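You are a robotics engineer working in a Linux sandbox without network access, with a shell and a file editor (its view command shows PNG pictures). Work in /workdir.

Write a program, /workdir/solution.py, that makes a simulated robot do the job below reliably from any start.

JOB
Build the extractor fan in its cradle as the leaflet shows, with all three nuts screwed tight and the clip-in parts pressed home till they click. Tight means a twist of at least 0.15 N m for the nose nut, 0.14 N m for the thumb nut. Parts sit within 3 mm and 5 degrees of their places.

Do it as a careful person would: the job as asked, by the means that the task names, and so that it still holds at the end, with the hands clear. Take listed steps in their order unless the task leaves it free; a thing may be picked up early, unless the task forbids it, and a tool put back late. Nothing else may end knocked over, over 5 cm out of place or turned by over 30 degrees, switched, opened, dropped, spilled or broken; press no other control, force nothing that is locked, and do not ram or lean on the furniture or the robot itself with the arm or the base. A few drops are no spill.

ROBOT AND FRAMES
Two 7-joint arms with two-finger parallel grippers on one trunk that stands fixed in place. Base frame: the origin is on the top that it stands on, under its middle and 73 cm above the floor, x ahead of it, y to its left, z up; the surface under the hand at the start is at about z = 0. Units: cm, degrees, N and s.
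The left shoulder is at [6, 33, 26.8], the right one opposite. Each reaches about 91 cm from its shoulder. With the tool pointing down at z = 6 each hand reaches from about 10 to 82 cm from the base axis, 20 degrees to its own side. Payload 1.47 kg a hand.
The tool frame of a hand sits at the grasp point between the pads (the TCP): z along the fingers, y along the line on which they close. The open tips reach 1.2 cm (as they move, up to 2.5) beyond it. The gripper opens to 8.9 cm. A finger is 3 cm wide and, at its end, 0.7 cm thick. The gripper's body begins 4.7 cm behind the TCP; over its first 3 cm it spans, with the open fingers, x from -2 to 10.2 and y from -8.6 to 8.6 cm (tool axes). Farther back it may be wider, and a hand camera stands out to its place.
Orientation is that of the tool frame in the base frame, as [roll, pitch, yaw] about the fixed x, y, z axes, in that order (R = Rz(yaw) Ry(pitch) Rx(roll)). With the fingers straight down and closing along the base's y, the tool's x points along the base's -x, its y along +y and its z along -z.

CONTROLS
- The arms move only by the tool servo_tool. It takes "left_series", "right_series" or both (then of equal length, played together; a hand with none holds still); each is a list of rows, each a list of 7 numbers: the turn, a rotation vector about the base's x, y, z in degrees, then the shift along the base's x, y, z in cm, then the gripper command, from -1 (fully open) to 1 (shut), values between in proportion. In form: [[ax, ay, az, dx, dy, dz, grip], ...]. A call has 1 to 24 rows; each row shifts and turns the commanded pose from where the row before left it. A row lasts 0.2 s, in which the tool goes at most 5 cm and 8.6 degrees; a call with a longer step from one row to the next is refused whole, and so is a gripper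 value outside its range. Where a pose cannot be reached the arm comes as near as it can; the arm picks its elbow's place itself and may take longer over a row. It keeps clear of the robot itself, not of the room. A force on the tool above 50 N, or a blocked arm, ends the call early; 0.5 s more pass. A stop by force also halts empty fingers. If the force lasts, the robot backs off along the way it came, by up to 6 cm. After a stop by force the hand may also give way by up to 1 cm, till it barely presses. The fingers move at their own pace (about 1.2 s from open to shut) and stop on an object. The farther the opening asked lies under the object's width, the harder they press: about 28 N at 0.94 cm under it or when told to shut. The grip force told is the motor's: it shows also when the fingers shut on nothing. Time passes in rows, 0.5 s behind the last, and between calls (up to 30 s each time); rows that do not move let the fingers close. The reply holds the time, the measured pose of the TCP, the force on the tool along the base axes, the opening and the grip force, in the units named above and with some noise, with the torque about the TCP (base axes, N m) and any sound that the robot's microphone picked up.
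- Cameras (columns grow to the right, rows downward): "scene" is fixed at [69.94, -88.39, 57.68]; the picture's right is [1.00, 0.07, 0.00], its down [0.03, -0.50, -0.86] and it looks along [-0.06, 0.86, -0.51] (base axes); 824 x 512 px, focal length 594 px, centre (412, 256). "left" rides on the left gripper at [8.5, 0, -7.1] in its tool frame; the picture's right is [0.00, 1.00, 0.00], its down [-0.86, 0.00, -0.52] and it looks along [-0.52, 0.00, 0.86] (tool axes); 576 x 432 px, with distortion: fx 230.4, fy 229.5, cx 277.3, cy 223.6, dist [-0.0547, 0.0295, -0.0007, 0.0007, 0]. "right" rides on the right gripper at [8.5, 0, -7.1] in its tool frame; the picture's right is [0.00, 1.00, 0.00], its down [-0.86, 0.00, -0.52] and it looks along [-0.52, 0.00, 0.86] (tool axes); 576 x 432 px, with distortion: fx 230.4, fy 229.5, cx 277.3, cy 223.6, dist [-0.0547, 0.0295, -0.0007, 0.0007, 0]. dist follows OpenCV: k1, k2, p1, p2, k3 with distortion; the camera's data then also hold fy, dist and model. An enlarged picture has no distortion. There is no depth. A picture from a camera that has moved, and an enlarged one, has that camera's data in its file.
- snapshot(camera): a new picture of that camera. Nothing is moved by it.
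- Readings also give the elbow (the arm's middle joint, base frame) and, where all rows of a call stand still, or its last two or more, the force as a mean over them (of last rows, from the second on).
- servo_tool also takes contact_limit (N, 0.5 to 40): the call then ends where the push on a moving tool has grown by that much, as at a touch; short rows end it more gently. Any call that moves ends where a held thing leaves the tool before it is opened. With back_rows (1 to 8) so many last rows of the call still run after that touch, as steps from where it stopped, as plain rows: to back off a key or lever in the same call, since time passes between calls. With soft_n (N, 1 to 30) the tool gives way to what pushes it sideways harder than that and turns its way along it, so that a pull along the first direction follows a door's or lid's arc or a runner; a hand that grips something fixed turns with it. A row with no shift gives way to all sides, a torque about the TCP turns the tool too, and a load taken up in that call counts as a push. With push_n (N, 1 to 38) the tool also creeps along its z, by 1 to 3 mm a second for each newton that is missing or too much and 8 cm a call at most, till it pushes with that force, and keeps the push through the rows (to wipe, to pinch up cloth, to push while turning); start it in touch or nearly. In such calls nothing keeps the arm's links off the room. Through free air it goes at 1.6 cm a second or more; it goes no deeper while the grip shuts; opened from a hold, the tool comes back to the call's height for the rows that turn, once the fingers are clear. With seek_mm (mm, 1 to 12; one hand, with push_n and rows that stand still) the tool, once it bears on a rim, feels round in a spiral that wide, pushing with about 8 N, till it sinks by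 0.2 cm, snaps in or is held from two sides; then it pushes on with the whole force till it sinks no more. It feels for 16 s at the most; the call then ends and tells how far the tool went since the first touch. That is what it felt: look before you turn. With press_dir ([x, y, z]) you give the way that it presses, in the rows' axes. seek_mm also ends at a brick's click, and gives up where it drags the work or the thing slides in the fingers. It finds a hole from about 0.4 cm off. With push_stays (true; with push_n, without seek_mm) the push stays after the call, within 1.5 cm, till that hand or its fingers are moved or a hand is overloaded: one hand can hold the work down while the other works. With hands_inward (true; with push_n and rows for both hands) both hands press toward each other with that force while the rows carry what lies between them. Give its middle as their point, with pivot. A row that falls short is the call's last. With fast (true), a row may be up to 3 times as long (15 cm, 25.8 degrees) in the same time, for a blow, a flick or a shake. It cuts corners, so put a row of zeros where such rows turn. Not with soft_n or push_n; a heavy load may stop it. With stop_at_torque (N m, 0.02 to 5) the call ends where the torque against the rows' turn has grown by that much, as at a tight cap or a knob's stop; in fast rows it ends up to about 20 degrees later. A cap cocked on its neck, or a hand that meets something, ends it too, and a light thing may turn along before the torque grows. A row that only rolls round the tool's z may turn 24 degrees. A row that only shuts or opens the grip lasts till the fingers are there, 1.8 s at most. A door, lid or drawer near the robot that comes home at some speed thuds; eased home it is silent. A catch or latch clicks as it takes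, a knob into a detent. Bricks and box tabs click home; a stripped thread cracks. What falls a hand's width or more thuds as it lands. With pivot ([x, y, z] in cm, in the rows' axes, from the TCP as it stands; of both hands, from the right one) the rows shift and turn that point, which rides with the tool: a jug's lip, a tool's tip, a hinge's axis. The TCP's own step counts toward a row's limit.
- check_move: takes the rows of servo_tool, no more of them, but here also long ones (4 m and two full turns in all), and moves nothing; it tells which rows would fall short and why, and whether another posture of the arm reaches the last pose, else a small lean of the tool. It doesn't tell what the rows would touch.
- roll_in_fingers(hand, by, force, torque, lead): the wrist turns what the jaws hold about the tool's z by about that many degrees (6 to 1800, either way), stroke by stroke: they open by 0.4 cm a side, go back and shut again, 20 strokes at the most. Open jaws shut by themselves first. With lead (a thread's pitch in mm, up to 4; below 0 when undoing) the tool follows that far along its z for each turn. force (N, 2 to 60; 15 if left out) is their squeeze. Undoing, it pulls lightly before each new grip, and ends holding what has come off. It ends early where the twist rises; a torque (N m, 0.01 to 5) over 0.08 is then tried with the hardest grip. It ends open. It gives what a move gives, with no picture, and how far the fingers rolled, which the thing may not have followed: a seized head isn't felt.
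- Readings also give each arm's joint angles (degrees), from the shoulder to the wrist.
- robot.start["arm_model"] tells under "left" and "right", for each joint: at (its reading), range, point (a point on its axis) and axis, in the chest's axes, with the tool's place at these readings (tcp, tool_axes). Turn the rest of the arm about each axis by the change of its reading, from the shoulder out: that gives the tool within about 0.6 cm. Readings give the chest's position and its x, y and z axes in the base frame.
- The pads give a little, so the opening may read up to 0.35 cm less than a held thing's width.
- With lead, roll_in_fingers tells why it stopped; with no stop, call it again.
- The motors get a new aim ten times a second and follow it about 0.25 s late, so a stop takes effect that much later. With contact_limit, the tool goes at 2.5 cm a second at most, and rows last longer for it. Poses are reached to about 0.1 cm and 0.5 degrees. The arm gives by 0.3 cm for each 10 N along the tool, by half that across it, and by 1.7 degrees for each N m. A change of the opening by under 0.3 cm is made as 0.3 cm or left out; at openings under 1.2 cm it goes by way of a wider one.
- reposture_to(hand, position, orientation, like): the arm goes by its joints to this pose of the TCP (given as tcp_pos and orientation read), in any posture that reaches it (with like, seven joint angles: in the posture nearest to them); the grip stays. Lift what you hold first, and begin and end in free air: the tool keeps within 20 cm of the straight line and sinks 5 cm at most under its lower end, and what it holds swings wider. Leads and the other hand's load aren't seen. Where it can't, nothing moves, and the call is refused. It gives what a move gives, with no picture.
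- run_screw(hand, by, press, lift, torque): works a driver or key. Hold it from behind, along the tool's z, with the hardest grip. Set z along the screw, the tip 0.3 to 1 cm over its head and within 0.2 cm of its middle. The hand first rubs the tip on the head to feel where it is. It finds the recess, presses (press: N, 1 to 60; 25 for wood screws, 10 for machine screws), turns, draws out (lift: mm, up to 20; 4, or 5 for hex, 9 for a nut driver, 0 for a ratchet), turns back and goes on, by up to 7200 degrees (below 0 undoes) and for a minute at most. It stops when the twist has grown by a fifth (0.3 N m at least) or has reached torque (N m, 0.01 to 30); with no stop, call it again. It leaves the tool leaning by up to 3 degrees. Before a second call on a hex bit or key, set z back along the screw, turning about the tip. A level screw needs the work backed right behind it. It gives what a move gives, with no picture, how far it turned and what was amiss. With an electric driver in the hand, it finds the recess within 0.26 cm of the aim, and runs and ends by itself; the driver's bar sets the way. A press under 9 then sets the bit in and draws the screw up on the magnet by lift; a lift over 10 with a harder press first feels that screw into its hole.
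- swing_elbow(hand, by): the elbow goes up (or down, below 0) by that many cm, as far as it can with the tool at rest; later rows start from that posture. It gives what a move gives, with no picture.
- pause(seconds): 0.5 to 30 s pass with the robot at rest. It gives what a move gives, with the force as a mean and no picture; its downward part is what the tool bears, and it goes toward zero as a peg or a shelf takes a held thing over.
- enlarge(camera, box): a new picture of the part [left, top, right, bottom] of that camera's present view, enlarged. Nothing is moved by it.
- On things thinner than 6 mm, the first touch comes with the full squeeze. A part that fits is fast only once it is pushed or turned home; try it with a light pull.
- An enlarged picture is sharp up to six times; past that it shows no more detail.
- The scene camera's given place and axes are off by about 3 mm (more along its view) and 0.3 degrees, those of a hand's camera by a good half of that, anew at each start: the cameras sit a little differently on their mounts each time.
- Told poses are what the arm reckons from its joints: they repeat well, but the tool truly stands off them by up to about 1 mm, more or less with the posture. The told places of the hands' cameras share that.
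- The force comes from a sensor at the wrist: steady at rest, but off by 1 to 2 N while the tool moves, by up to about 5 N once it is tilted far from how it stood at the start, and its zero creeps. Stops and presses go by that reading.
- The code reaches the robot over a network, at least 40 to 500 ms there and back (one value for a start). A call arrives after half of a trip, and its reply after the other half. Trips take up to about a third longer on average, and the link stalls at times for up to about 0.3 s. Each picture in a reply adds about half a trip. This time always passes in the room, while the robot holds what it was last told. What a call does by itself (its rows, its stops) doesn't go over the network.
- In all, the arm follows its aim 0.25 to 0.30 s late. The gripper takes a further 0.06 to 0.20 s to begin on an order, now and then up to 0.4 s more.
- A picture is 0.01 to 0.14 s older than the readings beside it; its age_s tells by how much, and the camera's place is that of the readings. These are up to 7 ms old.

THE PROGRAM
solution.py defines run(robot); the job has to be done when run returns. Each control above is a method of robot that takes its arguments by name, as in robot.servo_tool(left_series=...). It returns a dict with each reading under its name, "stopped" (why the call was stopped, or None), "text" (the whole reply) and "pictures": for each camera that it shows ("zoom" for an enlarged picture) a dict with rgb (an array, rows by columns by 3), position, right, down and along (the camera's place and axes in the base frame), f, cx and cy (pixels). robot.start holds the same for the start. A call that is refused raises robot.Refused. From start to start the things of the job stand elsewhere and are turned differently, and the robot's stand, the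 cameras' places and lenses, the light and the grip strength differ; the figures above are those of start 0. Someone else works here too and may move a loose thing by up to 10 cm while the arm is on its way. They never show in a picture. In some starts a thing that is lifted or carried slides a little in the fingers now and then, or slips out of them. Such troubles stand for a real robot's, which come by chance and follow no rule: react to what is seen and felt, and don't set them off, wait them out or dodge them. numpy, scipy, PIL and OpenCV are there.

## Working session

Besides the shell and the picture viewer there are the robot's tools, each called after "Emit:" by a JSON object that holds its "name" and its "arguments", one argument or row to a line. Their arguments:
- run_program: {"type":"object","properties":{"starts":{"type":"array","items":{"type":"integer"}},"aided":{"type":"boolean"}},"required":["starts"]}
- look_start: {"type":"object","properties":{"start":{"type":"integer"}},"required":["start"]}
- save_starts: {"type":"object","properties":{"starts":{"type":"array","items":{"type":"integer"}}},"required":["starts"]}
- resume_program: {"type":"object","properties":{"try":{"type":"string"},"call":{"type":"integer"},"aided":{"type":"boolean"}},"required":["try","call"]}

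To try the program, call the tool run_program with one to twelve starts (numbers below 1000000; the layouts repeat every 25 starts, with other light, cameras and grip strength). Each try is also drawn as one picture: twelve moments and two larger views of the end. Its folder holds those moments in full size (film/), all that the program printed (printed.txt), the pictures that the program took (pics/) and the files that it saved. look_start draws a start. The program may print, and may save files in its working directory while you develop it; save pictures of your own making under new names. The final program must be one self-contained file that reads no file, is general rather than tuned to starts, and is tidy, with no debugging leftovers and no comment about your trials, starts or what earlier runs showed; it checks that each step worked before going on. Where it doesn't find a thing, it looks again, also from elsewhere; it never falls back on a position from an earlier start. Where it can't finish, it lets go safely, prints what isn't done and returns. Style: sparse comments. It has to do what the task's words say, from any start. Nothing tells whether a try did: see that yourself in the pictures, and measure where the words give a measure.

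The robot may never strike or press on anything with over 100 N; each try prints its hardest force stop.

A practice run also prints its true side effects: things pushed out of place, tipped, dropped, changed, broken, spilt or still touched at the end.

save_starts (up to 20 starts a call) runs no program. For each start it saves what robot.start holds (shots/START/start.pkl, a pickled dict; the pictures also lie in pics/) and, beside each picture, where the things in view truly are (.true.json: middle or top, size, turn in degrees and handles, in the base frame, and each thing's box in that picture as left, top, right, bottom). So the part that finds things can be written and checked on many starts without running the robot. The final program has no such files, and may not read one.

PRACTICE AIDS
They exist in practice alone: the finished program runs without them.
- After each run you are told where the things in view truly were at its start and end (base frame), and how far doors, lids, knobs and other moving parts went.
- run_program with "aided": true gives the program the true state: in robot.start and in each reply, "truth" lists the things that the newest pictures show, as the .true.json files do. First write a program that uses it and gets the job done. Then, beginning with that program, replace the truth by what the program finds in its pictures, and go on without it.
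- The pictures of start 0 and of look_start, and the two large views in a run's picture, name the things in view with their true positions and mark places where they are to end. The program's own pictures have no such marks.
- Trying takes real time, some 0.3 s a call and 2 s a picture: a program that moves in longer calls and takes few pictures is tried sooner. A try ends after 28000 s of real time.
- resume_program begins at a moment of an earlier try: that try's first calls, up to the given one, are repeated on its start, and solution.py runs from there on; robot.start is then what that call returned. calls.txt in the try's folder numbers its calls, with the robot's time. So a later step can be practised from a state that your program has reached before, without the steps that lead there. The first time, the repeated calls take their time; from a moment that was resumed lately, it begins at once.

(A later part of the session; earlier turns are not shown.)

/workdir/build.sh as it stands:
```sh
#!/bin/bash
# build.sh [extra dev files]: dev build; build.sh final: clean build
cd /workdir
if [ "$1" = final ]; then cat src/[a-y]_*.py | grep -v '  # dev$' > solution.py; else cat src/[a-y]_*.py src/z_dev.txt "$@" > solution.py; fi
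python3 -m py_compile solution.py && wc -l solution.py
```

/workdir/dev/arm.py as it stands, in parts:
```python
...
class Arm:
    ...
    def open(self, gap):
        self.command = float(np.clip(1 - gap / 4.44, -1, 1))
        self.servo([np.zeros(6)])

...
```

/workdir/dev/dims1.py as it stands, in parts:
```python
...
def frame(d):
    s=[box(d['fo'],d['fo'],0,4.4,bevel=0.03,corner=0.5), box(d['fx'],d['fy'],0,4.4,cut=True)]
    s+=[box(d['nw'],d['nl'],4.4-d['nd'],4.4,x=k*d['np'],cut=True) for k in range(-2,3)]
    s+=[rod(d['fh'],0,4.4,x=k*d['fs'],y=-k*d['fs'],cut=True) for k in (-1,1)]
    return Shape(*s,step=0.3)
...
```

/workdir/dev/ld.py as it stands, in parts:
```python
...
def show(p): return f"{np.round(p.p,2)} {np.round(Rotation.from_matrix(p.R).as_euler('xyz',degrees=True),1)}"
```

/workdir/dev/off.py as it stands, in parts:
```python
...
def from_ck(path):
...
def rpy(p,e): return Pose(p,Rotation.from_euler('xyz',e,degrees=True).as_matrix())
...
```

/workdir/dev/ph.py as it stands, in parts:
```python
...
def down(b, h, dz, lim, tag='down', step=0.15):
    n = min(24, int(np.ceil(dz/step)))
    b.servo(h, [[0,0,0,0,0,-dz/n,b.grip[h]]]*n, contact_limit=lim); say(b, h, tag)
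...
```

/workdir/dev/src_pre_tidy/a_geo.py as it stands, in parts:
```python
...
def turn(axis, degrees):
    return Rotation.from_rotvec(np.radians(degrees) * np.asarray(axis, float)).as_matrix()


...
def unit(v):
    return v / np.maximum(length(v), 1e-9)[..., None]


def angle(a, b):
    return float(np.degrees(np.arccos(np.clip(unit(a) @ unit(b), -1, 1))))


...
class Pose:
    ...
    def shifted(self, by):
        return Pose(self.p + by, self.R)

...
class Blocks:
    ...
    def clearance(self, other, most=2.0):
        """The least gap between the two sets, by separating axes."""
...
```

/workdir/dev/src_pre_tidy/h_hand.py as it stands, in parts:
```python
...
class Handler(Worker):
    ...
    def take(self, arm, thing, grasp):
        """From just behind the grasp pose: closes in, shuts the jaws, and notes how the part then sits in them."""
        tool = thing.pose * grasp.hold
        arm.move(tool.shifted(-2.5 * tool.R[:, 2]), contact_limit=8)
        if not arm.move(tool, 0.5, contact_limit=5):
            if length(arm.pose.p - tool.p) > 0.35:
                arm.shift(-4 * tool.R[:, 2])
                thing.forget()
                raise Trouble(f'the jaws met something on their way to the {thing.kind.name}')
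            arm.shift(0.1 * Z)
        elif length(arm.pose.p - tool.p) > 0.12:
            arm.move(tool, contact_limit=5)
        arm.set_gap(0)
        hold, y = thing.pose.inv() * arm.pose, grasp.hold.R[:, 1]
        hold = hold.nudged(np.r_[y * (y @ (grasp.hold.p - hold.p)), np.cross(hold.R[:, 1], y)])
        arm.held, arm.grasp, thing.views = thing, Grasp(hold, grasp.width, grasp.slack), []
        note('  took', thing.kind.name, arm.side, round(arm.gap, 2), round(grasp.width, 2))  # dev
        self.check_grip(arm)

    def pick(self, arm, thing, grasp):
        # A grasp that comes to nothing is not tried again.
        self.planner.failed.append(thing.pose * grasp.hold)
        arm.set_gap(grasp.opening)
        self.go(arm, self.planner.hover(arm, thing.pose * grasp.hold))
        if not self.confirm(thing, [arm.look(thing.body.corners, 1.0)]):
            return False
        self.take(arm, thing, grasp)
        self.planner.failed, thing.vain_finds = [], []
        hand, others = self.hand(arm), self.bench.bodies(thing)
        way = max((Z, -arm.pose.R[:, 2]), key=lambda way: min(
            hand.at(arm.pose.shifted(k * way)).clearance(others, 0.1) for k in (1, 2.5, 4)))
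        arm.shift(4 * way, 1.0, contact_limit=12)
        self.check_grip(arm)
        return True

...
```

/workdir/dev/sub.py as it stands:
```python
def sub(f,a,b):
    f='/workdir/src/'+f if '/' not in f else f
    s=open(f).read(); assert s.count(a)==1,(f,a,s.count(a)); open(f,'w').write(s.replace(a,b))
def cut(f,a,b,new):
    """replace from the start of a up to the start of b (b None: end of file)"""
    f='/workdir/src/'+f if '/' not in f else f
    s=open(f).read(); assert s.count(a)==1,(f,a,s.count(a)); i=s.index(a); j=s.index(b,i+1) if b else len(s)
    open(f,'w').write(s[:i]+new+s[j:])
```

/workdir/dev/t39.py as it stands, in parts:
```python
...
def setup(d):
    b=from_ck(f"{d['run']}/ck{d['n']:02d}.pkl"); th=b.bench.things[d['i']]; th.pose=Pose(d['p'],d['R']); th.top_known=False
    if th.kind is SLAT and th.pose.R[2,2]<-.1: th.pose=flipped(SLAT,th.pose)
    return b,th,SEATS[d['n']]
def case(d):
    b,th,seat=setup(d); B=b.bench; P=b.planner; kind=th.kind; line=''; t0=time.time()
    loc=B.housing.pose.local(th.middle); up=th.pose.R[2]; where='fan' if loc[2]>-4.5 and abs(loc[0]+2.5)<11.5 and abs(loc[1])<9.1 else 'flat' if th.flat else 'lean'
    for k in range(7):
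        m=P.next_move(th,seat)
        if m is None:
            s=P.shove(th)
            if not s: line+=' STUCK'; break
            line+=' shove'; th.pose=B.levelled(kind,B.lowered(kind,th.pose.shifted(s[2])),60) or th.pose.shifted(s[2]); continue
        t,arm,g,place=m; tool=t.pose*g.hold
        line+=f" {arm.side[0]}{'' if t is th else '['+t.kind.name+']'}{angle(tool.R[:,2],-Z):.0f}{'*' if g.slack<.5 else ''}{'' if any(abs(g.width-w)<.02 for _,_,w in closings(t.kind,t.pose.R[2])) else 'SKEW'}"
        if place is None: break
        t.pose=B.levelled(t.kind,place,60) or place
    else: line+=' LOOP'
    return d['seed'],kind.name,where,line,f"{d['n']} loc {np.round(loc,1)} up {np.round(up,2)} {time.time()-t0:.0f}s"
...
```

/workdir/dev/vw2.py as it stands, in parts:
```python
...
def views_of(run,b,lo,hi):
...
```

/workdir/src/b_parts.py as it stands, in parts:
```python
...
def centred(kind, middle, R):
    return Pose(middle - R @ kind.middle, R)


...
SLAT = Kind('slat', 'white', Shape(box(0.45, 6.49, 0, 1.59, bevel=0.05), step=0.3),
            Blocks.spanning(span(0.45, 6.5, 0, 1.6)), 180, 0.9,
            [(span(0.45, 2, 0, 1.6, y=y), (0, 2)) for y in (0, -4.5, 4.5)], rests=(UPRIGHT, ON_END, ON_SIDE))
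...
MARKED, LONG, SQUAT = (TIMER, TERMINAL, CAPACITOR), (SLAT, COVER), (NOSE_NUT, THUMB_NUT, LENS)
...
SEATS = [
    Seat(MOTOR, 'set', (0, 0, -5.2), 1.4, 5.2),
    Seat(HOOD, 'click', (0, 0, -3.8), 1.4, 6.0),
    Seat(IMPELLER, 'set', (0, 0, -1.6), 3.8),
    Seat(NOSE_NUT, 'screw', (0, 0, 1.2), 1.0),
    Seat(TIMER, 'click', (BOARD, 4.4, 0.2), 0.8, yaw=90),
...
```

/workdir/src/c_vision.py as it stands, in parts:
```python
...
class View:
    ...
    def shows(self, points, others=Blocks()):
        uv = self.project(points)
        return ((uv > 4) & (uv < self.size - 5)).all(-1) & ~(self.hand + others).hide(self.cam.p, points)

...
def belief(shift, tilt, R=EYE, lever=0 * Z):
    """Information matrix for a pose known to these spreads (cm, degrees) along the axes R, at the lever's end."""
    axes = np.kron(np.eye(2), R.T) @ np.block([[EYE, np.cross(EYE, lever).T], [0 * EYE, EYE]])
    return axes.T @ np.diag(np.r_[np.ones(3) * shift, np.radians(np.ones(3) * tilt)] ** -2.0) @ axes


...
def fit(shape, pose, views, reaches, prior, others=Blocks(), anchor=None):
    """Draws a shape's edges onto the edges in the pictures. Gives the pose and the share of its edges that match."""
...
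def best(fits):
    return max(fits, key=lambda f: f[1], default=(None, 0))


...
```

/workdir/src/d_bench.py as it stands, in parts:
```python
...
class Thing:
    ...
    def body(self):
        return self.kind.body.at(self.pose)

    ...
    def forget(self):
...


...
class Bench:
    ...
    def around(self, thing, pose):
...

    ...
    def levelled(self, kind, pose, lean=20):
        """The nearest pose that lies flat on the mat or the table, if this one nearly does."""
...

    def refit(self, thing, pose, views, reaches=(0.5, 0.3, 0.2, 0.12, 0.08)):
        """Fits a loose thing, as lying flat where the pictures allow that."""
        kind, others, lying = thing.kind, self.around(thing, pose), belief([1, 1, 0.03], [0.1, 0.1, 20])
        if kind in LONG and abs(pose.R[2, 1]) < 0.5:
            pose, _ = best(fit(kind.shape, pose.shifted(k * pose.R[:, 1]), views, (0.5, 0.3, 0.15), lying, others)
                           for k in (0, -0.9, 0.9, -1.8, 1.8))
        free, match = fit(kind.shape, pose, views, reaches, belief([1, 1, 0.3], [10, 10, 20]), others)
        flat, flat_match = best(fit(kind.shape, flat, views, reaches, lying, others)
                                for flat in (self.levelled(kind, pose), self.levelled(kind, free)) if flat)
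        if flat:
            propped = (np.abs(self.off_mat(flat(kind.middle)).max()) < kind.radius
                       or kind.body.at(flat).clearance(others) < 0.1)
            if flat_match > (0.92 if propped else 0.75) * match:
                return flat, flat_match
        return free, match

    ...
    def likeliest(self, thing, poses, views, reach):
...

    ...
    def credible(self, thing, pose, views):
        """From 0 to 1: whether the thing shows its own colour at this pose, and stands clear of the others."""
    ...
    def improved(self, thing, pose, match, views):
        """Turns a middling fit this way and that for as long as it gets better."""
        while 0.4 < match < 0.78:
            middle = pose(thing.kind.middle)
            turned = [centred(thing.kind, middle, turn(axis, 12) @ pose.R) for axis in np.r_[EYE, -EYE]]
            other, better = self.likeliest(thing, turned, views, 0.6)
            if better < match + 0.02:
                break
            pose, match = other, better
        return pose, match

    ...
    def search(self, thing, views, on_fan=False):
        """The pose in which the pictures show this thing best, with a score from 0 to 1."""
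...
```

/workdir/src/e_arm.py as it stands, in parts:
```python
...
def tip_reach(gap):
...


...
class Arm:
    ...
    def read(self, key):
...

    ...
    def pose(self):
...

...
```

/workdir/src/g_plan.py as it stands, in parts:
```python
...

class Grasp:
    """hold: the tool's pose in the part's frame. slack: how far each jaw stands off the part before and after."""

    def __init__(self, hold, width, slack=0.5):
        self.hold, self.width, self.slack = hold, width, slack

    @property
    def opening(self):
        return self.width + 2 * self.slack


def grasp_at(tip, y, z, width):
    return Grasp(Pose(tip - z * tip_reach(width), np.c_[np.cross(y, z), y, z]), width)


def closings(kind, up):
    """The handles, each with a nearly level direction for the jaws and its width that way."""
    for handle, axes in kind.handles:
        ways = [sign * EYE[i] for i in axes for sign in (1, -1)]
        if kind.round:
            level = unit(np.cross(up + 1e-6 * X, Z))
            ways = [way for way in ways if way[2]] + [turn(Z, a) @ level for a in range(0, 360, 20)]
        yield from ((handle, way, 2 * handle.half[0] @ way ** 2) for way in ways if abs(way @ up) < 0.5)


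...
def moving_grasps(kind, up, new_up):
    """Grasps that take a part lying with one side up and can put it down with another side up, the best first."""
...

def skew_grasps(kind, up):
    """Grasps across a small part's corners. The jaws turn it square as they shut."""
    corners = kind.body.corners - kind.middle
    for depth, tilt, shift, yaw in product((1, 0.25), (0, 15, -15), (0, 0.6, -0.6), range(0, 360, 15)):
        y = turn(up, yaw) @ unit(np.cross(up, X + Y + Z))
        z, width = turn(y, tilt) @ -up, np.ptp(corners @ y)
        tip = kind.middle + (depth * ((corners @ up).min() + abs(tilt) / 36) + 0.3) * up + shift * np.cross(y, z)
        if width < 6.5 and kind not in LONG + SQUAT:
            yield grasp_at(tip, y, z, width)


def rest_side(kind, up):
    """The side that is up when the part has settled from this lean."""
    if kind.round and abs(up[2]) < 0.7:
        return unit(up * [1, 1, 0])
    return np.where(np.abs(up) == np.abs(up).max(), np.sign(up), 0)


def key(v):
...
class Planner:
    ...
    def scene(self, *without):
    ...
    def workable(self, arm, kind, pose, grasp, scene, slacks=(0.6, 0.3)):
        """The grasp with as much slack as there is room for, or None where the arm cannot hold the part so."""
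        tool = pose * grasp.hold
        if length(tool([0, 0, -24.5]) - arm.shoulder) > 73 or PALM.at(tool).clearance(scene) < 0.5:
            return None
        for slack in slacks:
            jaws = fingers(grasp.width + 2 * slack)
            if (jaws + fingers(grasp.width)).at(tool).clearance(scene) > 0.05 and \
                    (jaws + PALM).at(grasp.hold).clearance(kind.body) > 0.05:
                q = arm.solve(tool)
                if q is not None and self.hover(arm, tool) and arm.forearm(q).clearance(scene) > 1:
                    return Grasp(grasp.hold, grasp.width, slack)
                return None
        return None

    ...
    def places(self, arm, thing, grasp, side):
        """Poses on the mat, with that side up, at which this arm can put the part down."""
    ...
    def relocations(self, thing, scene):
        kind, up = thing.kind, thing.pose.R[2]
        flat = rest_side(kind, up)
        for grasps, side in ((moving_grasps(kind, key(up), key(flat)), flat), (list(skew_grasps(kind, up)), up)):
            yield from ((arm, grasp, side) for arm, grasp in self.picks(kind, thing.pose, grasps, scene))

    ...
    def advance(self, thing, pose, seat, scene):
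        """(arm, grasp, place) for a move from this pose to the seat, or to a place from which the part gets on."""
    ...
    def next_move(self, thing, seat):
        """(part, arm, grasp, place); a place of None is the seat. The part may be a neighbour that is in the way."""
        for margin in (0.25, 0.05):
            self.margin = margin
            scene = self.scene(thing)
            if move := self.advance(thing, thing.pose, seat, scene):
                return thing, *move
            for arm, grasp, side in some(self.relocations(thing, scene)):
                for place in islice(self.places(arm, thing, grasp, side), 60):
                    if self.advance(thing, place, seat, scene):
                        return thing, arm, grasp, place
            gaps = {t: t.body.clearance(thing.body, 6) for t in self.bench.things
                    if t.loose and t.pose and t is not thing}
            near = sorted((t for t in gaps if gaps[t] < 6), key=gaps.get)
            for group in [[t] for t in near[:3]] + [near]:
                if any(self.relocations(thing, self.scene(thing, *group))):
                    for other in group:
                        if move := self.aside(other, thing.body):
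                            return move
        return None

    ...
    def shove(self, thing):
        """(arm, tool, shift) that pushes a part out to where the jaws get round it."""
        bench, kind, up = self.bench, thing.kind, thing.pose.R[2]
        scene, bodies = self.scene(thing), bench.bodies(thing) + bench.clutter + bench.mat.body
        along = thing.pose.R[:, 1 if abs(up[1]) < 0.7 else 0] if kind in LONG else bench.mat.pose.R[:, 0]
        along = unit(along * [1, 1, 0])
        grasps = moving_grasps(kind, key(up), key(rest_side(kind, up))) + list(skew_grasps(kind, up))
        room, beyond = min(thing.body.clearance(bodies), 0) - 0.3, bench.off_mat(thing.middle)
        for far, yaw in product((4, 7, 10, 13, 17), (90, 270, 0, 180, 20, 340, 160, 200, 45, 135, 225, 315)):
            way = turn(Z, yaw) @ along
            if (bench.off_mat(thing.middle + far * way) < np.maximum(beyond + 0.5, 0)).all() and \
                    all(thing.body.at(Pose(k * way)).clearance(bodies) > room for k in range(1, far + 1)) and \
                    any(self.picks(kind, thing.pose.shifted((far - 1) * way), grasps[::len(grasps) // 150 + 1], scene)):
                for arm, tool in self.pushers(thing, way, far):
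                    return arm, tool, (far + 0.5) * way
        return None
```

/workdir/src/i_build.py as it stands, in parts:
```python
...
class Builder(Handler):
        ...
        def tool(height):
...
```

```bash
cd /workdir && time timeout 570 python3 dev/t39.py nut module capacitor block lens cover frame
```

```text
1002 thumb nut flat  STUCK | 9 loc [-3.1 10.3 -4.9] up [1.   0.02 0.  ] 6s
1015 thumb nut flat  shove r40 l25 l0 | 9 loc [-2.2 10.7 -4.9] up [-1.   -0.03 -0.  ] 3s
1028 thumb nut fan  shove STUCK | 10 loc [ 2.9 -1.3  0.9] up [0.18 0.98 0.  ] 6s
1030 thumb nut flat  shove l10 l0 | 9 loc [ 3.6 10.9 -4.9] up [-0.94  0.34 -0.  ] 3s
1032 thumb nut fan  STUCK | 10 loc [5.1 4.7 1. ] up [ 0.03  1.   -0.  ] 6s
1034 thumb nut flat  STUCK | 10 loc [ 7.8  0.4 -4.9] up [0.87 0.49 0.  ] 4s
1037 thumb nut flat  shove l10 l25 l0 | 9 loc [-3.  10.4 -4.9] up [-0.41  0.91  0.  ] 7s
1047 thumb nut flat  shove l0 l25 r0 | 10 loc [17.4  2.5 -6.1] up [-0.8   0.59 -0.  ] 2s
1048 thumb nut flat  STUCK | 10 loc [10.2  4.9 -4.9] up [-0.52  0.86  0.  ] 3s
1051 thumb nut flat  STUCK | 10 loc [15.1  3.7 -6.3] up [-0.  0. -1.] 11s
1052 thumb nut flat  shove l20 r0 | 9 loc [-1.9 11.1 -4.9] up [-0.95 -0.32 -0.  ] 4s
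1061 thumb nut fan  STUCK | 10 loc [4.1 2.6 1. ] up [-1.   -0.01 -0.04] 5s
1065 thumb nut flat  STUCK | 10 loc [ 7.8  2.3 -4.9] up [ 0.65 -0.76  0.  ] 2s
1072 thumb nut fan  STUCK | 10 loc [ 4.3 -4.7  1. ] up [ 0.96  0.29 -0.  ] 5s
1073 thumb nut flat  shove l25 l0 | 9 loc [-6.6 13.7 -4.9] up [-1.   -0.02  0.  ] 2s
1074 thumb nut flat  STUCK | 10 loc [ 9.8  0.3 -5. ] up [-0.  0.  1.] 9s
1078 thumb nut flat  STUCK | 10 loc [ 9.2  2.4 -5.1] up [-0. -0. -1.] 15s
2007 pilot lens fan  STUCK | 11 loc [-4.6 -2.   0.8] up [0.89 0.46 0.04] 5s
2019 timer module flat  STUCK | 4 loc [-19.2  -3.4  -5.9] up [0. 0. 1.] 11s
2024 pilot lens fan  shove STUCK | 11 loc [-1.6 -3.7  0.7] up [ 0.6 -0.8 -0. ] 9s
3002 wiring cover fan  STUCK | 7 loc [-5.3 -4.4  2.9] up [-0.59 -0.    0.81] 0s
3003 wiring cover fan  STUCK | 7 loc [-8.  -1.   3.8] up [-0.52  0.13  0.85] 0s
3005 wiring cover fan  STUCK | 7 loc [-8.7 -0.9  4.3] up [-0.6   0.18  0.78] 0s
[(('capacitor', 'fan', 'ok'), 13), (('capacitor', 'flat', 'ok'), 5), (('front frame', 'fan', 'ok'), 7), (('front frame', 'flat', 'ok'), 4), (('front frame', 'lean', 'ok'), 2), (('nose nut', 'fan', 'ok'), 24), (('pilot lens', 'fan', 'bad'), 2), (('pilot lens', 'fan', 'ok'), 9), (('pilot lens', 'flat', 'ok'), 8), (('terminal block', 'fan', 'ok'), 4), (('terminal block', 'flat', 'ok'), 15), (('terminal block', 'lean', 'ok'), 2), (('thumb nut', 'fan', 'bad'), 4), (('thumb nut', 'fan', 'ok'), 22), (('thumb nut', 'flat', 'bad'), 7), (('thumb nut', 'flat', 'ok'), 47), (('timer module', 'fan', 'ok'), 10), (('timer module', 'flat', 'bad'), 1), (('timer module', 'flat', 'ok'), 6), (('timer module', 'lean', 'ok'), 1), (('wiring cover', 'fan', 'bad'), 3), (('wiring cover', 'fan', 'ok'), 17), (('wiring cover', 'lean', 'ok'), 5)]
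real	4m34.625s
user	6m23.444s
sys	0m19.291s
```

```bash
cd /workdir && python3 - <<'EOF'
exec(open('/workdir/dev/sub.py').read())
cut('g_plan.py', 'class Grasp:', 'def closings', '''class Grasp:
    """hold: the tool's pose in the part's frame. slack: how far each jaw stands off the part before and after.
    skew: the jaws meet the part's corners, so that it may turn in them and prove narrower."""

    def __init__(self, hold, width, slack=0.5, skew=False):
        self.hold, self.width, self.slack, self.skew = hold, width, slack, skew

    @property
    def opening(self):
        return self.width + 2 * self.slack


def grasp_at(tip, y, z, width, skew=False):
    return Grasp(Pose(tip - z * tip_reach(width), np.c_[np.cross(y, z), y, z]), width, skew=skew)


''')
sub('g_plan.py', "for way in ways if abs(way @ up) < 0.5)", "for way in ways if abs(way @ up) < steepest)")
sub('g_plan.py', """    for handle, axes in kind.handles:
        ways =""", """    steepest = 0.72 if kind in LONG else 0.5
    for handle, axes in kind.handles:
        ways =""")
cut('g_plan.py', 'def skew_grasps', 'def rest_side', '''def skew_grasps(kind, up):
    """Grasps with level jaws, whichever way the part is turned, and the side that is up when it is put down."""
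    level, yaws, shifts = unit(np.cross(up, X + Y + Z)), range(0, 360, 15), (0, 0.6, -0.6, 1.2, -1.2)
    if kind in LONG:
        level, yaws, shifts = unit(np.cross(up, Y)), (0, 180) if abs(up[1]) < 0.8 else (), (0, 2, -2, 4, -4, 5.5, -5.5)
        up = np.cross(Y, level)
    corners, grasps = kind.body.corners - kind.middle, []
    for depth, tilt, shift, yaw in product((1, 0.25), (0, 15, -15), shifts, yaws):
        y = turn(up, yaw) @ level
        z, width = turn(y, tilt) @ -up, np.ptp(corners @ y)
        tip = kind.middle + (depth * ((corners @ up).min() + abs(tilt) / 36) + 0.3) * up + shift * np.cross(up, y)
        if width < 6.5:
            grasps.append(grasp_at(tip, y, z, width, skew=True))
    return grasps, up


''')
sub('g_plan.py', "return Grasp(grasp.hold, grasp.width, slack)", "return Grasp(grasp.hold, grasp.width, slack, grasp.skew)")
sub('g_plan.py', "(list(skew_grasps(kind, up)), up)):", "skew_grasps(kind, up)):")
sub('g_plan.py', "+ list(skew_grasps(kind, up))", "+ skew_grasps(kind, up)[0]")
sub('h_hand.py', """        arm.held, arm.grasp, thing.views = thing, Grasp(hold, grasp.width, grasp.slack), []
""", """        width = arm.gap + 0.1 if grasp.skew and 0.6 < arm.gap < grasp.width else grasp.width
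        arm.held, arm.grasp, thing.views = thing, Grasp(hold, width, grasp.slack), []
""")
sub('h_hand.py', """        way = max((Z, -arm.pose.R[:, 2]), key=lambda way: min(
""", """        lengthwise = [way for way in np.outer([1, -1], thing.pose.R[:, 1]) if thing.kind in LONG and way[2] > 0.3]
        way = max([Z, -arm.pose.R[:, 2], *lengthwise], key=lambda way: min(
""")
EOF
sed -i "s/'' if any(abs(g.width-w)<.02 for _,_,w in closings(t.kind,t.pose.R\[2\])) else 'SKEW'/'SKEW' * g.skew/" dev/t39.py dev/t9.py; ./build.sh; time python3 dev/t39.py -v 1 13 68 77 82 103 108 113 118 143 1002 1015 1028 1030 1032 1037 1047 1052 1061 1072 1073 1074 2007 2024 2019 3002 3003 3005
```

```text
2113 solution.py
1 slat fan  shove r10 r35 r35 r0 | 14 loc [ 0.9 -0.4  4.8] up [ 1. -0.  0.] 12s
13 slat fan  STUCK | 16 loc [-4.7  2.3  3.2] up [ 0.9  -0.43 -0.05] 12s
68 slat fan  l50 l0 | 14 loc [1.1 2.4 4.7] up [ 0.67 -0.18  0.72] 1s
77 slat fan  shove STUCK | 15 loc [1.4 6.5 5.3] up [0.77 0.07 0.63] 18s
82 slat fan  l41 l0 | 16 loc [-4.2  1.9  3.5] up [ 0.55 -0.42  0.72] 2s
103 slat lean  r52 l35 r55 l0 | 13 loc [-2.6 13.2 -1.8] up [0.61 0.51 0.6 ] 1s
108 slat fan  r43 l0 | 16 loc [-0.9  5.9  5.7] up [0.68 0.19 0.71] 1s
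113 slat flat  shove r25 l0 | 12 loc [-1.9 11.6 -5.1] up [0. 0. 1.] 13s
118 slat fan  STUCK | 16 loc [-3.7  0.9  2.9] up [ 0.93 -0.38  0.  ] 11s
143 slat fan  shove r10 r35 l55 r0 | 14 loc [ 0.9 -0.5  4.8] up [ 1. -0.  0.] 12s
1002 thumb nut flat  l15SKEW l25 l0 | 9 loc [-3.1 10.3 -4.9] up [1.   0.02 0.  ] 1s
1015 thumb nut flat  l15SKEW l25 l0 | 9 loc [-2.2 10.7 -4.9] up [-1.   -0.03 -0.  ] 1s
1028 thumb nut fan  r0SKEW r25 r0 | 10 loc [ 2.9 -1.3  0.9] up [0.18 0.98 0.  ] 2s
1030 thumb nut flat  l15SKEW l25 l0 | 9 loc [ 3.6 10.9 -4.9] up [-0.94  0.34 -0.  ] 1s
1032 thumb nut fan  STUCK | 10 loc [5.1 4.7 1. ] up [ 0.03  1.   -0.  ] 15s
1037 thumb nut flat  l15SKEW l25 l0 | 9 loc [-3.  10.4 -4.9] up [-0.41  0.91  0.  ] 1s
1047 thumb nut flat  l15SKEW l25 r0 | 10 loc [17.4  2.5 -6.1] up [-0.8   0.59 -0.  ] 1s
1052 thumb nut flat  l15SKEW l25 l0 | 9 loc [-1.9 11.1 -4.9] up [-0.95 -0.32 -0.  ] 1s
1061 thumb nut fan  l0SKEW l50 r0 | 10 loc [4.1 2.6 1. ] up [-1.   -0.01 -0.04] 2s
1072 thumb nut fan  STUCK | 10 loc [ 4.3 -4.7  1. ] up [ 0.96  0.29 -0.  ] 14s
1073 thumb nut flat  l15SKEW l25 l0 | 9 loc [-6.6 13.7 -4.9] up [-1.   -0.02  0.  ] 1s
1074 thumb nut flat  r0SKEW r0 | 10 loc [ 9.8  0.3 -5. ] up [-0.  0.  1.] 8s
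2007 pilot lens fan  r0SKEW r10 r0 | 11 loc [-4.6 -2.   0.8] up [0.89 0.46 0.04] 2s
2019 timer module flat  STUCK | 4 loc [-19.2  -3.4  -5.9] up [0. 0. 1.] 12s
2024 pilot lens fan  r0SKEW r10 r0 | 11 loc [-1.6 -3.7  0.7] up [ 0.6 -0.8 -0. ] 2s
3002 wiring cover fan  r36 r0 | 7 loc [-5.3 -4.4  2.9] up [-0.59 -0.    0.81] 1s
3003 wiring cover fan  r33 l0 | 7 loc [-8.  -1.   3.8] up [-0.52  0.13  0.85] 1s
3005 wiring cover fan  r40 l0 | 7 loc [-8.7 -0.9  4.3] up [-0.6   0.18  0.78] 1s
[(('pilot lens', 'fan', 'ok'), 2), (('slat', 'fan', 'bad'), 3), (('slat', 'fan', 'ok'), 5), (('slat', 'flat', 'ok'), 1), (('slat', 'lean', 'ok'), 1), (('thumb nut', 'fan', 'bad'), 2), (('thumb nut', 'fan', 'ok'), 2), (('thumb nut', 'flat', 'ok'), 8), (('timer module', 'flat', 'bad'), 1), (('wiring cover', 'fan', 'ok'), 3)]
real	1m18.080s
user	2m27.839s
sys	0m0.595s
```

```bash
cd /workdir && cat > dev/t40.py <<'EOF'
exec(open('/workdir/dev/t39.py').read().split("if __name__")[0])
def why(b,th,seat):
    P=b.planner; kind=th.kind; up=th.pose.R[2]; P.margin=.05; scene=P.scene(th)
    print('nearest',sorted((round(t.body.clearance(th.body,9),1),t.kind.name,t.loose) for t in b.bench.things if t.pose and t is not th)[:3], show(th.pose))
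    for name,(G,side) in (('moving',(moving_grasps(kind,key(up),key(rest_side(kind,up))),rest_side(kind,up))),('skew',skew_grasps(kind,up))):
        picks=list(P.picks(kind,th.pose,G,scene)); print(name,len(G),'picks',len(picks))
        for arm,g in picks[:5]:
            pl=list(islice(P.places(arm,th,g,side),3)); tool=th.pose*g.hold
            print('  ',arm.side,np.round(g.hold.p,1),round(g.width,2),g.slack,'lean',round(angle(tool.R[:,2],-Z)),'places',len(pl),[bool(P.advance(th,p,seat,scene)) for p in pl])
    m=P.next_move(th,seat); print('move',m and (m[1].side,np.round(m[2].hold.p,1),m[2].skew,round(angle((th.pose*m[2].hold).R[:,2],-Z)),m[3] and show(m[3])))
why(*setup(next(d for d in D if d['seed']==77)))
b=from_ck('050_start101/ck14.pkl'); th=min((t for t in b.bench.things if t.kind is SLAT and t.loose),key=lambda t:abs(t.pose.p[0]-53.3)); th.pose=rpy([54.38,-4.81,9.56],[-40.4,38.1,127.2])
why(b,th,SEATS[14])
EOF
python3 dev/t40.py
```

```text
nearest [(np.float64(-0.0), 'front frame', False), (np.float64(-0.0), 'slat', False), (np.float64(-0.0), 'slat', False)] [51.06 -1.1  11.91] [   6.3  -50.7 -179.5]
moving 231 picks 0
skew 84 picks 200
   right [ 1.5 -2.   2. ] 1.81 0.6 lean 4 places 3 [False, False, False]
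   left [ 1.5 -2.   2. ] 1.81 0.6 lean 4 places 3 [False, False, False]
   right [ 1.5 -2.   2. ] 1.81 0.6 lean 4 places 3 [False, False, False]
   left [ 1.5 -2.   2. ] 1.81 0.6 lean 4 places 3 [False, False, False]
   right [ 1.5 -4.   2. ] 1.81 0.6 lean 4 places 3 [False, False, False]
move None
nearest [(np.float64(-1.1), 'impeller', False), (np.float64(-0.3), 'front frame', False), (np.float64(0.3), 'nose nut', False)] [54.38 -4.81  9.56] [-40.4  38.1 127.2]
moving 480 picks 0
skew 84 picks 34
   right [-1.8 -1.4  2.6] 1.77 0.6 lean 46 places 3 [False, False, False]
   left [-1.8 -1.4  2.6] 1.77 0.6 lean 46 places 3 [False, False, False]
   right [-1.8 -6.1  2.6] 1.77 0.6 lean 16 places 3 [False, False, False]
   left [-1.8 -6.1  2.6] 1.77 0.6 lean 16 places 3 [False, False, False]
   right [-1.8 -6.1  2.6] 1.77 0.6 lean 16 places 3 [False, False, False]
move None
```

```bash
cd /workdir && python3 - <<'EOF'
exec(open('/workdir/dev/sub.py').read())
sub('g_plan.py', "                    if self.advance(thing, place, seat, scene):\n", "                    if self.advance(thing, self.bench.levelled(thing.kind, place, 46) or place, seat, scene):\n")
EOF
./build.sh; sed -i 's/bool(P.advance(th,p,seat,scene))/bool(P.advance(th,b.bench.levelled(kind,p,46) or p,seat,scene))/' dev/t40.py; python3 dev/t40.py | grep -E "move|near"; python3 dev/t9.py | cut -c1-300
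cat > dev/t41.py <<'EOF'
# the slat in the frame of 050_start101: search and confirm on the recorded pictures
exec(open('/workdir/dev/vw2.py').read().split("\nif __name__")[0])
run='050_start101'; b=from_ck(run+'/ck14.pkl'); B=b.bench; th=min((t for t in B.things if t.kind is SLAT and t.loose),key=lambda t:abs(t.pose.p[0]-53.3))
true=rpy([54.38,-4.81,9.56],[-40.4,38.1,127.2]); print('true middle',true(SLAT.middle)); th.forget()
def err(p): return f'mid {np.round(p(SLAT.middle)-true(SLAT.middle),1)} axis {min(angle(p.R[:,1],s*true.R[:,1]) for s in (1,-1)):.0f} roll {min(angle(p.R[:,2],s*true.R[:,2]) for s in (1,-1)):.0f}'
V=views_of(run,b,1140,1300); print([v.n for v in V if v.shows(true(SLAT.middle)) and v.f[0]>250])
def vs(*n): return [v for v in V if v.n in n]
for n in ((1147,1149),(1157,1159),(1167,1169)):
    for on_fan in (False,True):
        t0=time.time(); p,s=B.search(th,vs(*n),on_fan); print(n,on_fan,round(s,2),p and err(p),f'{time.time()-t0:.0f}s')
first=rpy([54.24,-5.06,9.08],[-38.4,38.,129.]); print('first',err(first))
for n in ((1151,1154),(1161,1164)):
    for start in (first,true):
        p,m=B.refit(th,start,vs(*n)); print('refit',n,round(m,2),round(B.credible(th,p,vs(*n)),2),err(p))
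EOF
python3 dev/t41.py
```

```text
2113 solution.py
nearest [(np.float64(-0.0), 'front frame', False), (np.float64(-0.0), 'slat', False), (np.float64(-0.0), 'slat', False)] [51.06 -1.1  11.91] [   6.3  -50.7 -179.5]
move ('right', array([ 1.5, -4. ,  2. ]), True, 4, '[47.66 11.4   1.53] [   0.   -50.9 -174.6]')
nearest [(np.float64(-1.1), 'impeller', False), (np.float64(-0.3), 'front frame', False), (np.float64(0.3), 'nose nut', False)] [54.38 -4.81  9.56] [-40.4  38.1 127.2]
move ('right', array([-1.8, -1.4,  2.6]), True, 46, '[48.71 11.03  1.5 ] [  0.   45.8 124.9]')
start13: impel r14 l0 | nose  l0 l0 | timer r0 r55 r0 | capac r15SKEW r35 r0 | termi r0 l35 l0 | thumb l0 r0 | slat l9 l35 l35 l0 | slat l35 r35 l0
start14: nose  r0 l0 | timer r0 r55 r0 | thumb l0 r0
start15: timer r17 r55 r0 | capac r0* l35 l0 | termi r0 r35 r0 | thumb l0 r0
start16: nose  l0 l0 | timer r0 r55 r0 | capac r0 r35 r0 | thumb l0 r0
start17: termi r0 r35 r0 | thumb l0 r0
start18: motor l0 l35 l0 | nose  r0 l0 | timer r0 r55 r0 | thumb l0 r0 | slat l35 r35 l0
start19: impel r16 l0 | timer r14 l55 l0 | capac r0 r35 r0 | termi r0 r35 r0 | thumb l0 r0 | slat l0* | slat l35 l35 l0
start20: nose  l5 l0 | timer r0 r55 l0 | capac r0 r35 r0 | termi r5* l35 l0 | thumb l0 r0 | pilot r0 r10 r0 r0 | slat l0 l0 | slat l35 r35 l0
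start21: nose  l0 l0 | timer r0 r55 r0 | capac r0 r35 r0 | termi r0* | thumb l0 r0 | pilot r0* | slat l10 l0 | slat l35 r35 r0
start22: motor l0 l0 | nose  r22 l0 | timer r[pilot lens]0 r0 r55 r0 (6s) | capac r0 r35 l0 | thumb l0 r0 | slat l0* | slat l35 l35 l0
start23: timer r0 r55 r0 | capac r0 l35 l0 | termi r0 r35 l0 | thumb l0 r0 | pilot r10 r0
start24: nose  l11 l0 | timer r0 r55 r0 | capac r0 r35 r0 | termi r0 r35 r0 | thumb l0 r0 | slat l10 l0 | slat l35 l35 l0
true middle [53.74 -4.82 10.04]
[1147, 1149, 1151, 1154, 1157, 1159, 1161, 1164, 1167, 1169, 1172, 1175, 1177, 1179, 1181, 1196, 1212, 1214, 1217, 1219, 1221, 1223, 1225, 1227, 1229, 1232, 1235, 1237, 1240, 1242, 1244, 1246, 1248, 1250, 1263, 1283, 1285, 1288, 1290, 1292, 1294, 1296, 1298, 1300]
(1147, 1149) False 0.73 mid [-0.9 -2.6 -0.8] axis 40 roll 20 30s
(1147, 1149) True 0.76 mid [-0.  -0.6  0.8] axis 1 roll 36 39s
(1157, 1159) False 0.69 mid [-0.1 -0.9  1. ] axis 5 roll 50 30s
(1157, 1159) True 0.68 mid [-0.1 -0.9  1.1] axis 5 roll 50 31s
(1167, 1169) False 0.72 mid [-0.5 -2.2  3.7] axis 31 roll 75 37s
(1167, 1169) True 0.72 mid [-4.1 -2.3  2.5] axis 40 roll 60 30s
first mid [-0.1 -0.2 -0.5] axis 1 roll 1
refit (1151, 1154) 0.76 0.0 mid [-1.  -2.  -1.3] axis 0 roll 0
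refit (1151, 1154) 0.85 1.0 mid [-0.  0. -0.] axis 0 roll 0
refit (1161, 1164) 0.79 0.0 mid [-0.6 -1.3 -0.8] axis 0 roll 0
refit (1161, 1164) 0.85 1.0 mid [-0.  0.  0.] axis 0 roll 0
```

```bash
cd /workdir && python3 - <<'EOF'
exec(open('/workdir/dev/sub.py').read())
cut('d_bench.py', "        kind, others, lying = thing.kind", "        flat, flat_match", """        kind, others = thing.kind, self.around(thing, pose)
        lying, leaning = belief([1, 1, 0.03], [0.1, 0.1, 20]), belief([1, 1, 0.3], [10, 10, 20])
        if kind in LONG and abs(pose.R[2, 1]) < 0.8:
            prior = lying if np.abs(pose.R[2]).max() > 0.99 else leaning
            pose, _ = best(fit(kind.shape, pose.shifted(k * pose.R[:, 1]), views, (0.5, 0.3, 0.15), prior, others)
                           for k in (0, -0.9, 0.9, -1.8, 1.8))
        free, match = fit(kind.shape, pose, views, reaches, leaning, others)
""")
sub('d_bench.py', """            other, better = self.likeliest(thing, turned, views, 0.6)
""", """            if thing.kind is SLAT:
                turned += [centred(SLAT, middle + rise * Z, pose.R @ turn(Y, roll))
                           for roll, rise in product(range(0, 180, 30), (0, -0.9, 0.9))]
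            other, better = self.likeliest(thing, turned, views, 0.6)
""")
EOF
./build.sh; python3 - <<'EOF'
s=open('/workdir/dev/t41.py').read()
s=s.replace("for n in ((1147,1149),(1157,1159),(1167,1169)):","for n in eval(sys.argv[1]):")
open('/workdir/dev/t41.py','w').write(s)
EOF
(python3 dev/t41.py "((1147,1149),(1157,1159),(1167,1169))" > /tmp/a.txt 2>&1 &) ; python3 dev/t41.py "((1147,1149,1151),(1157,1159,1161),(1167,1169,1164))" | tail -n +3; sleep 5; tail -n +3 /tmp/a.txt; cat dev/t32.py
```

```text
2118 solution.py
(1147, 1149, 1151) False 0.28 mid [16.1  5.5 -3.7] axis 43 roll 76 41s
(1147, 1149, 1151) True 0.69 mid [-0.   0.5  0.8] axis 0 roll 1 47s
(1157, 1159, 1161) False 0.6 mid [17.8 16.  -7.3] axis 38 roll 6 29s
(1157, 1159, 1161) True 0.67 mid [ 0.1  0.3 -0.6] axis 5 roll 4 50s
(1167, 1169, 1164) False 0.76 mid [-0.1  0.1 -0.1] axis 0 roll 2 49s
(1167, 1169, 1164) True 0.76 mid [-0.1  0.1 -0.1] axis 0 roll 2 54s
first mid [-0.1 -0.2 -0.5] axis 1 roll 1
refit (1151, 1154) 0.85 1.0 mid [-0.  0. -0.] axis 0 roll 0
refit (1151, 1154) 0.85 1.0 mid [-0.  0.  0.] axis 0 roll 0
refit (1161, 1164) 0.86 1.0 mid [-0.  0.  0.] axis 0 roll 0
refit (1161, 1164) 0.85 1.0 mid [0. 0. 0.] axis 0 roll 0
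(1147, 1149) False 0.73 mid [-0.9 -2.6 -0.8] axis 40 roll 20 35s
(1147, 1149) True 0.75 mid [-0.  -0.6  0.8] axis 1 roll 37 34s
(1157, 1159) False 0.85 mid [ 0.   0.1 -0.8] axis 1 roll 1 18s
(1157, 1159) True 0.68 mid [-0.6 -2.3  3.7] axis 32 roll 75 33s
(1167, 1169) False 0.85 mid [-0.1 -0.1 -0.9] axis 1 roll 1 18s
(1167, 1169) True 0.69 mid [-0.2 -2.2  3.4] axis 31 roll 57 39s
first mid [-0.1 -0.2 -0.5] axis 1 roll 1
refit (1151, 1154) 0.85 1.0 mid [-0.  0. -0.] axis 0 roll 0
refit (1151, 1154) 0.85 1.0 mid [-0.  0.  0.] axis 0 roll 0
refit (1161, 1164) 0.86 1.0 mid [-0.  0.  0.] axis 0 roll 0
refit (1161, 1164) 0.85 1.0 mid [0. 0. 0.] axis 0 roll 0
exec(open('/workdir/dev/t25.py').read().split("\nif __name__")[0])
def case(run,ck,kind,lo,hi,true,fan=True,seen=None):
    b=from_ck(f'{run}/ck{ck:02d}.pkl'); 
    ts=[t for t in b.bench.things if t.kind is kind and t.loose]
    t=min(ts,key=lambda t:(t.pose is not None,-t.middle[0]*(1 if run=='048_start0' else -1) if t.pose else 0)); t.forget(); t.last_seen=np.array(seen or true or [55,0,15],float)
    V=views_of(run,b,lo,hi); t0=time.time(); p,s=b.bench.search(t,V,fan)
    d=p and true and round(float(length(p(kind.middle)-true)),1)
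    return f'{run} ck{ck} {lo} {kind.name} {"ABSENT" if not true else "OK " if d is not None and d<1.5 else "MISS"} {s:.2f} d={d} {p and show(p)} {time.time()-t0:.0f}s'
S=[60.8,-1.8,12.3]
CASES=[('048_start16',12,SLAT,994,996,S),('048_start16',12,SLAT,999,1002,S),('048_start16',12,SLAT,1035,1037,S),('048_start16',12,SLAT,1109,1111,S),
 ('048_start16',16,SLAT,1414,1416,[61.9,-1.2,12.3]),('048_start16',16,SLAT,1580,1582,[61.9,-1.2,12.3]),
 ('048_start0',14,SLAT,2130,2132,[47.3,-17.5,7.5]),('048_start0',14,SLAT,2170,2172,[47.3,-17.5,7.5]),
 ('048_start0',10,THUMB_NUT,1432,1434,[63.1,-5.8,12.4]),('048_start0',10,THUMB_NUT,1466,1468,[63.1,-5.8,12.4]),
 ('048_start14',9,THUMB_NUT,1241,1243,None),
 ('048_start0',14,SLAT,2126,2128,[47.3,-17.5,7.5],False),('048_start0',14,SLAT,2140,2163,[47.3,-17.5,7.5],False),
 *[('048_start14',8,FRAME,lo,hi,[48.9,-19.2,8.5],fan) for lo,hi,fan in ((857,860,False),(862,864,True),(866,891,False),(893,895,True))]]
def go(i): return case(*CASES[i])
if __name__=='__main__':
    from multiprocessing import Pool
    cv2.setNumThreads(1)
    idx=[i for i,c in enumerate(CASES) if len(sys.argv)<2 or sys.argv[1] in c[2].name]
    with Pool(2) as p:
        for r in p.imap(go,idx): print(r,flush=True)
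```

```bash
cd /workdir && cat dev/cfg.json && wc -l src/*.py solution.py && grep -n "side_views" src/*.py && cat build.sh && ls runs | tail -30
```

```text
{}
   220 src/a_geo.py
   142 src/b_parts.py
   223 src/c_vision.py
   305 src/d_bench.py
   224 src/e_arm.py
   126 src/f_job.py
   274 src/g_plan.py
   219 src/h_hand.py
   322 src/i_build.py
  2118 solution.py
  4173 total
src/h_hand.py:10:    def side_views(self, middle, radius, way, margin=1):
src/h_hand.py:27:                        close = self.side_views(pose(thing.kind.middle), thing.kind.radius + 2, Y)
src/h_hand.py:51:                views = self.side_views(self.bench.housing.pose([-2.5, 0, 2]), 9, turn(Z, turned) @ [0, 0.6, 0], 4)
src/h_hand.py:97:        views = self.side_views(thing.middle, thing.kind.radius, unit(axis * [1, 1, 0]) if abs(axis[2]) < 0.7 else Y)
#!/bin/bash
# build.sh [extra dev files]: dev build; build.sh final: clean build
cd /workdir
if [ "$1" = final ]; then cat src/[a-y]_*.py | grep -v '  # dev$' > solution.py; else cat src/[a-y]_*.py src/z_dev.txt "$@" > solution.py; fi
python3 -m py_compile solution.py && wc -l solution.py
048_start14
048_start16
048_start2
048_start4
048_start6
048_start8
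049_start78
049_start79
049_start80
049_start81
049_start82
049_start83
049_start84
049_start85
049_start86
049_start87
049_start88
049_start89
050_start100
050_start101
050_start90
050_start91
050_start92
050_start93
050_start94
050_start95
050_start96
050_start97
050_start98
050_start99
```

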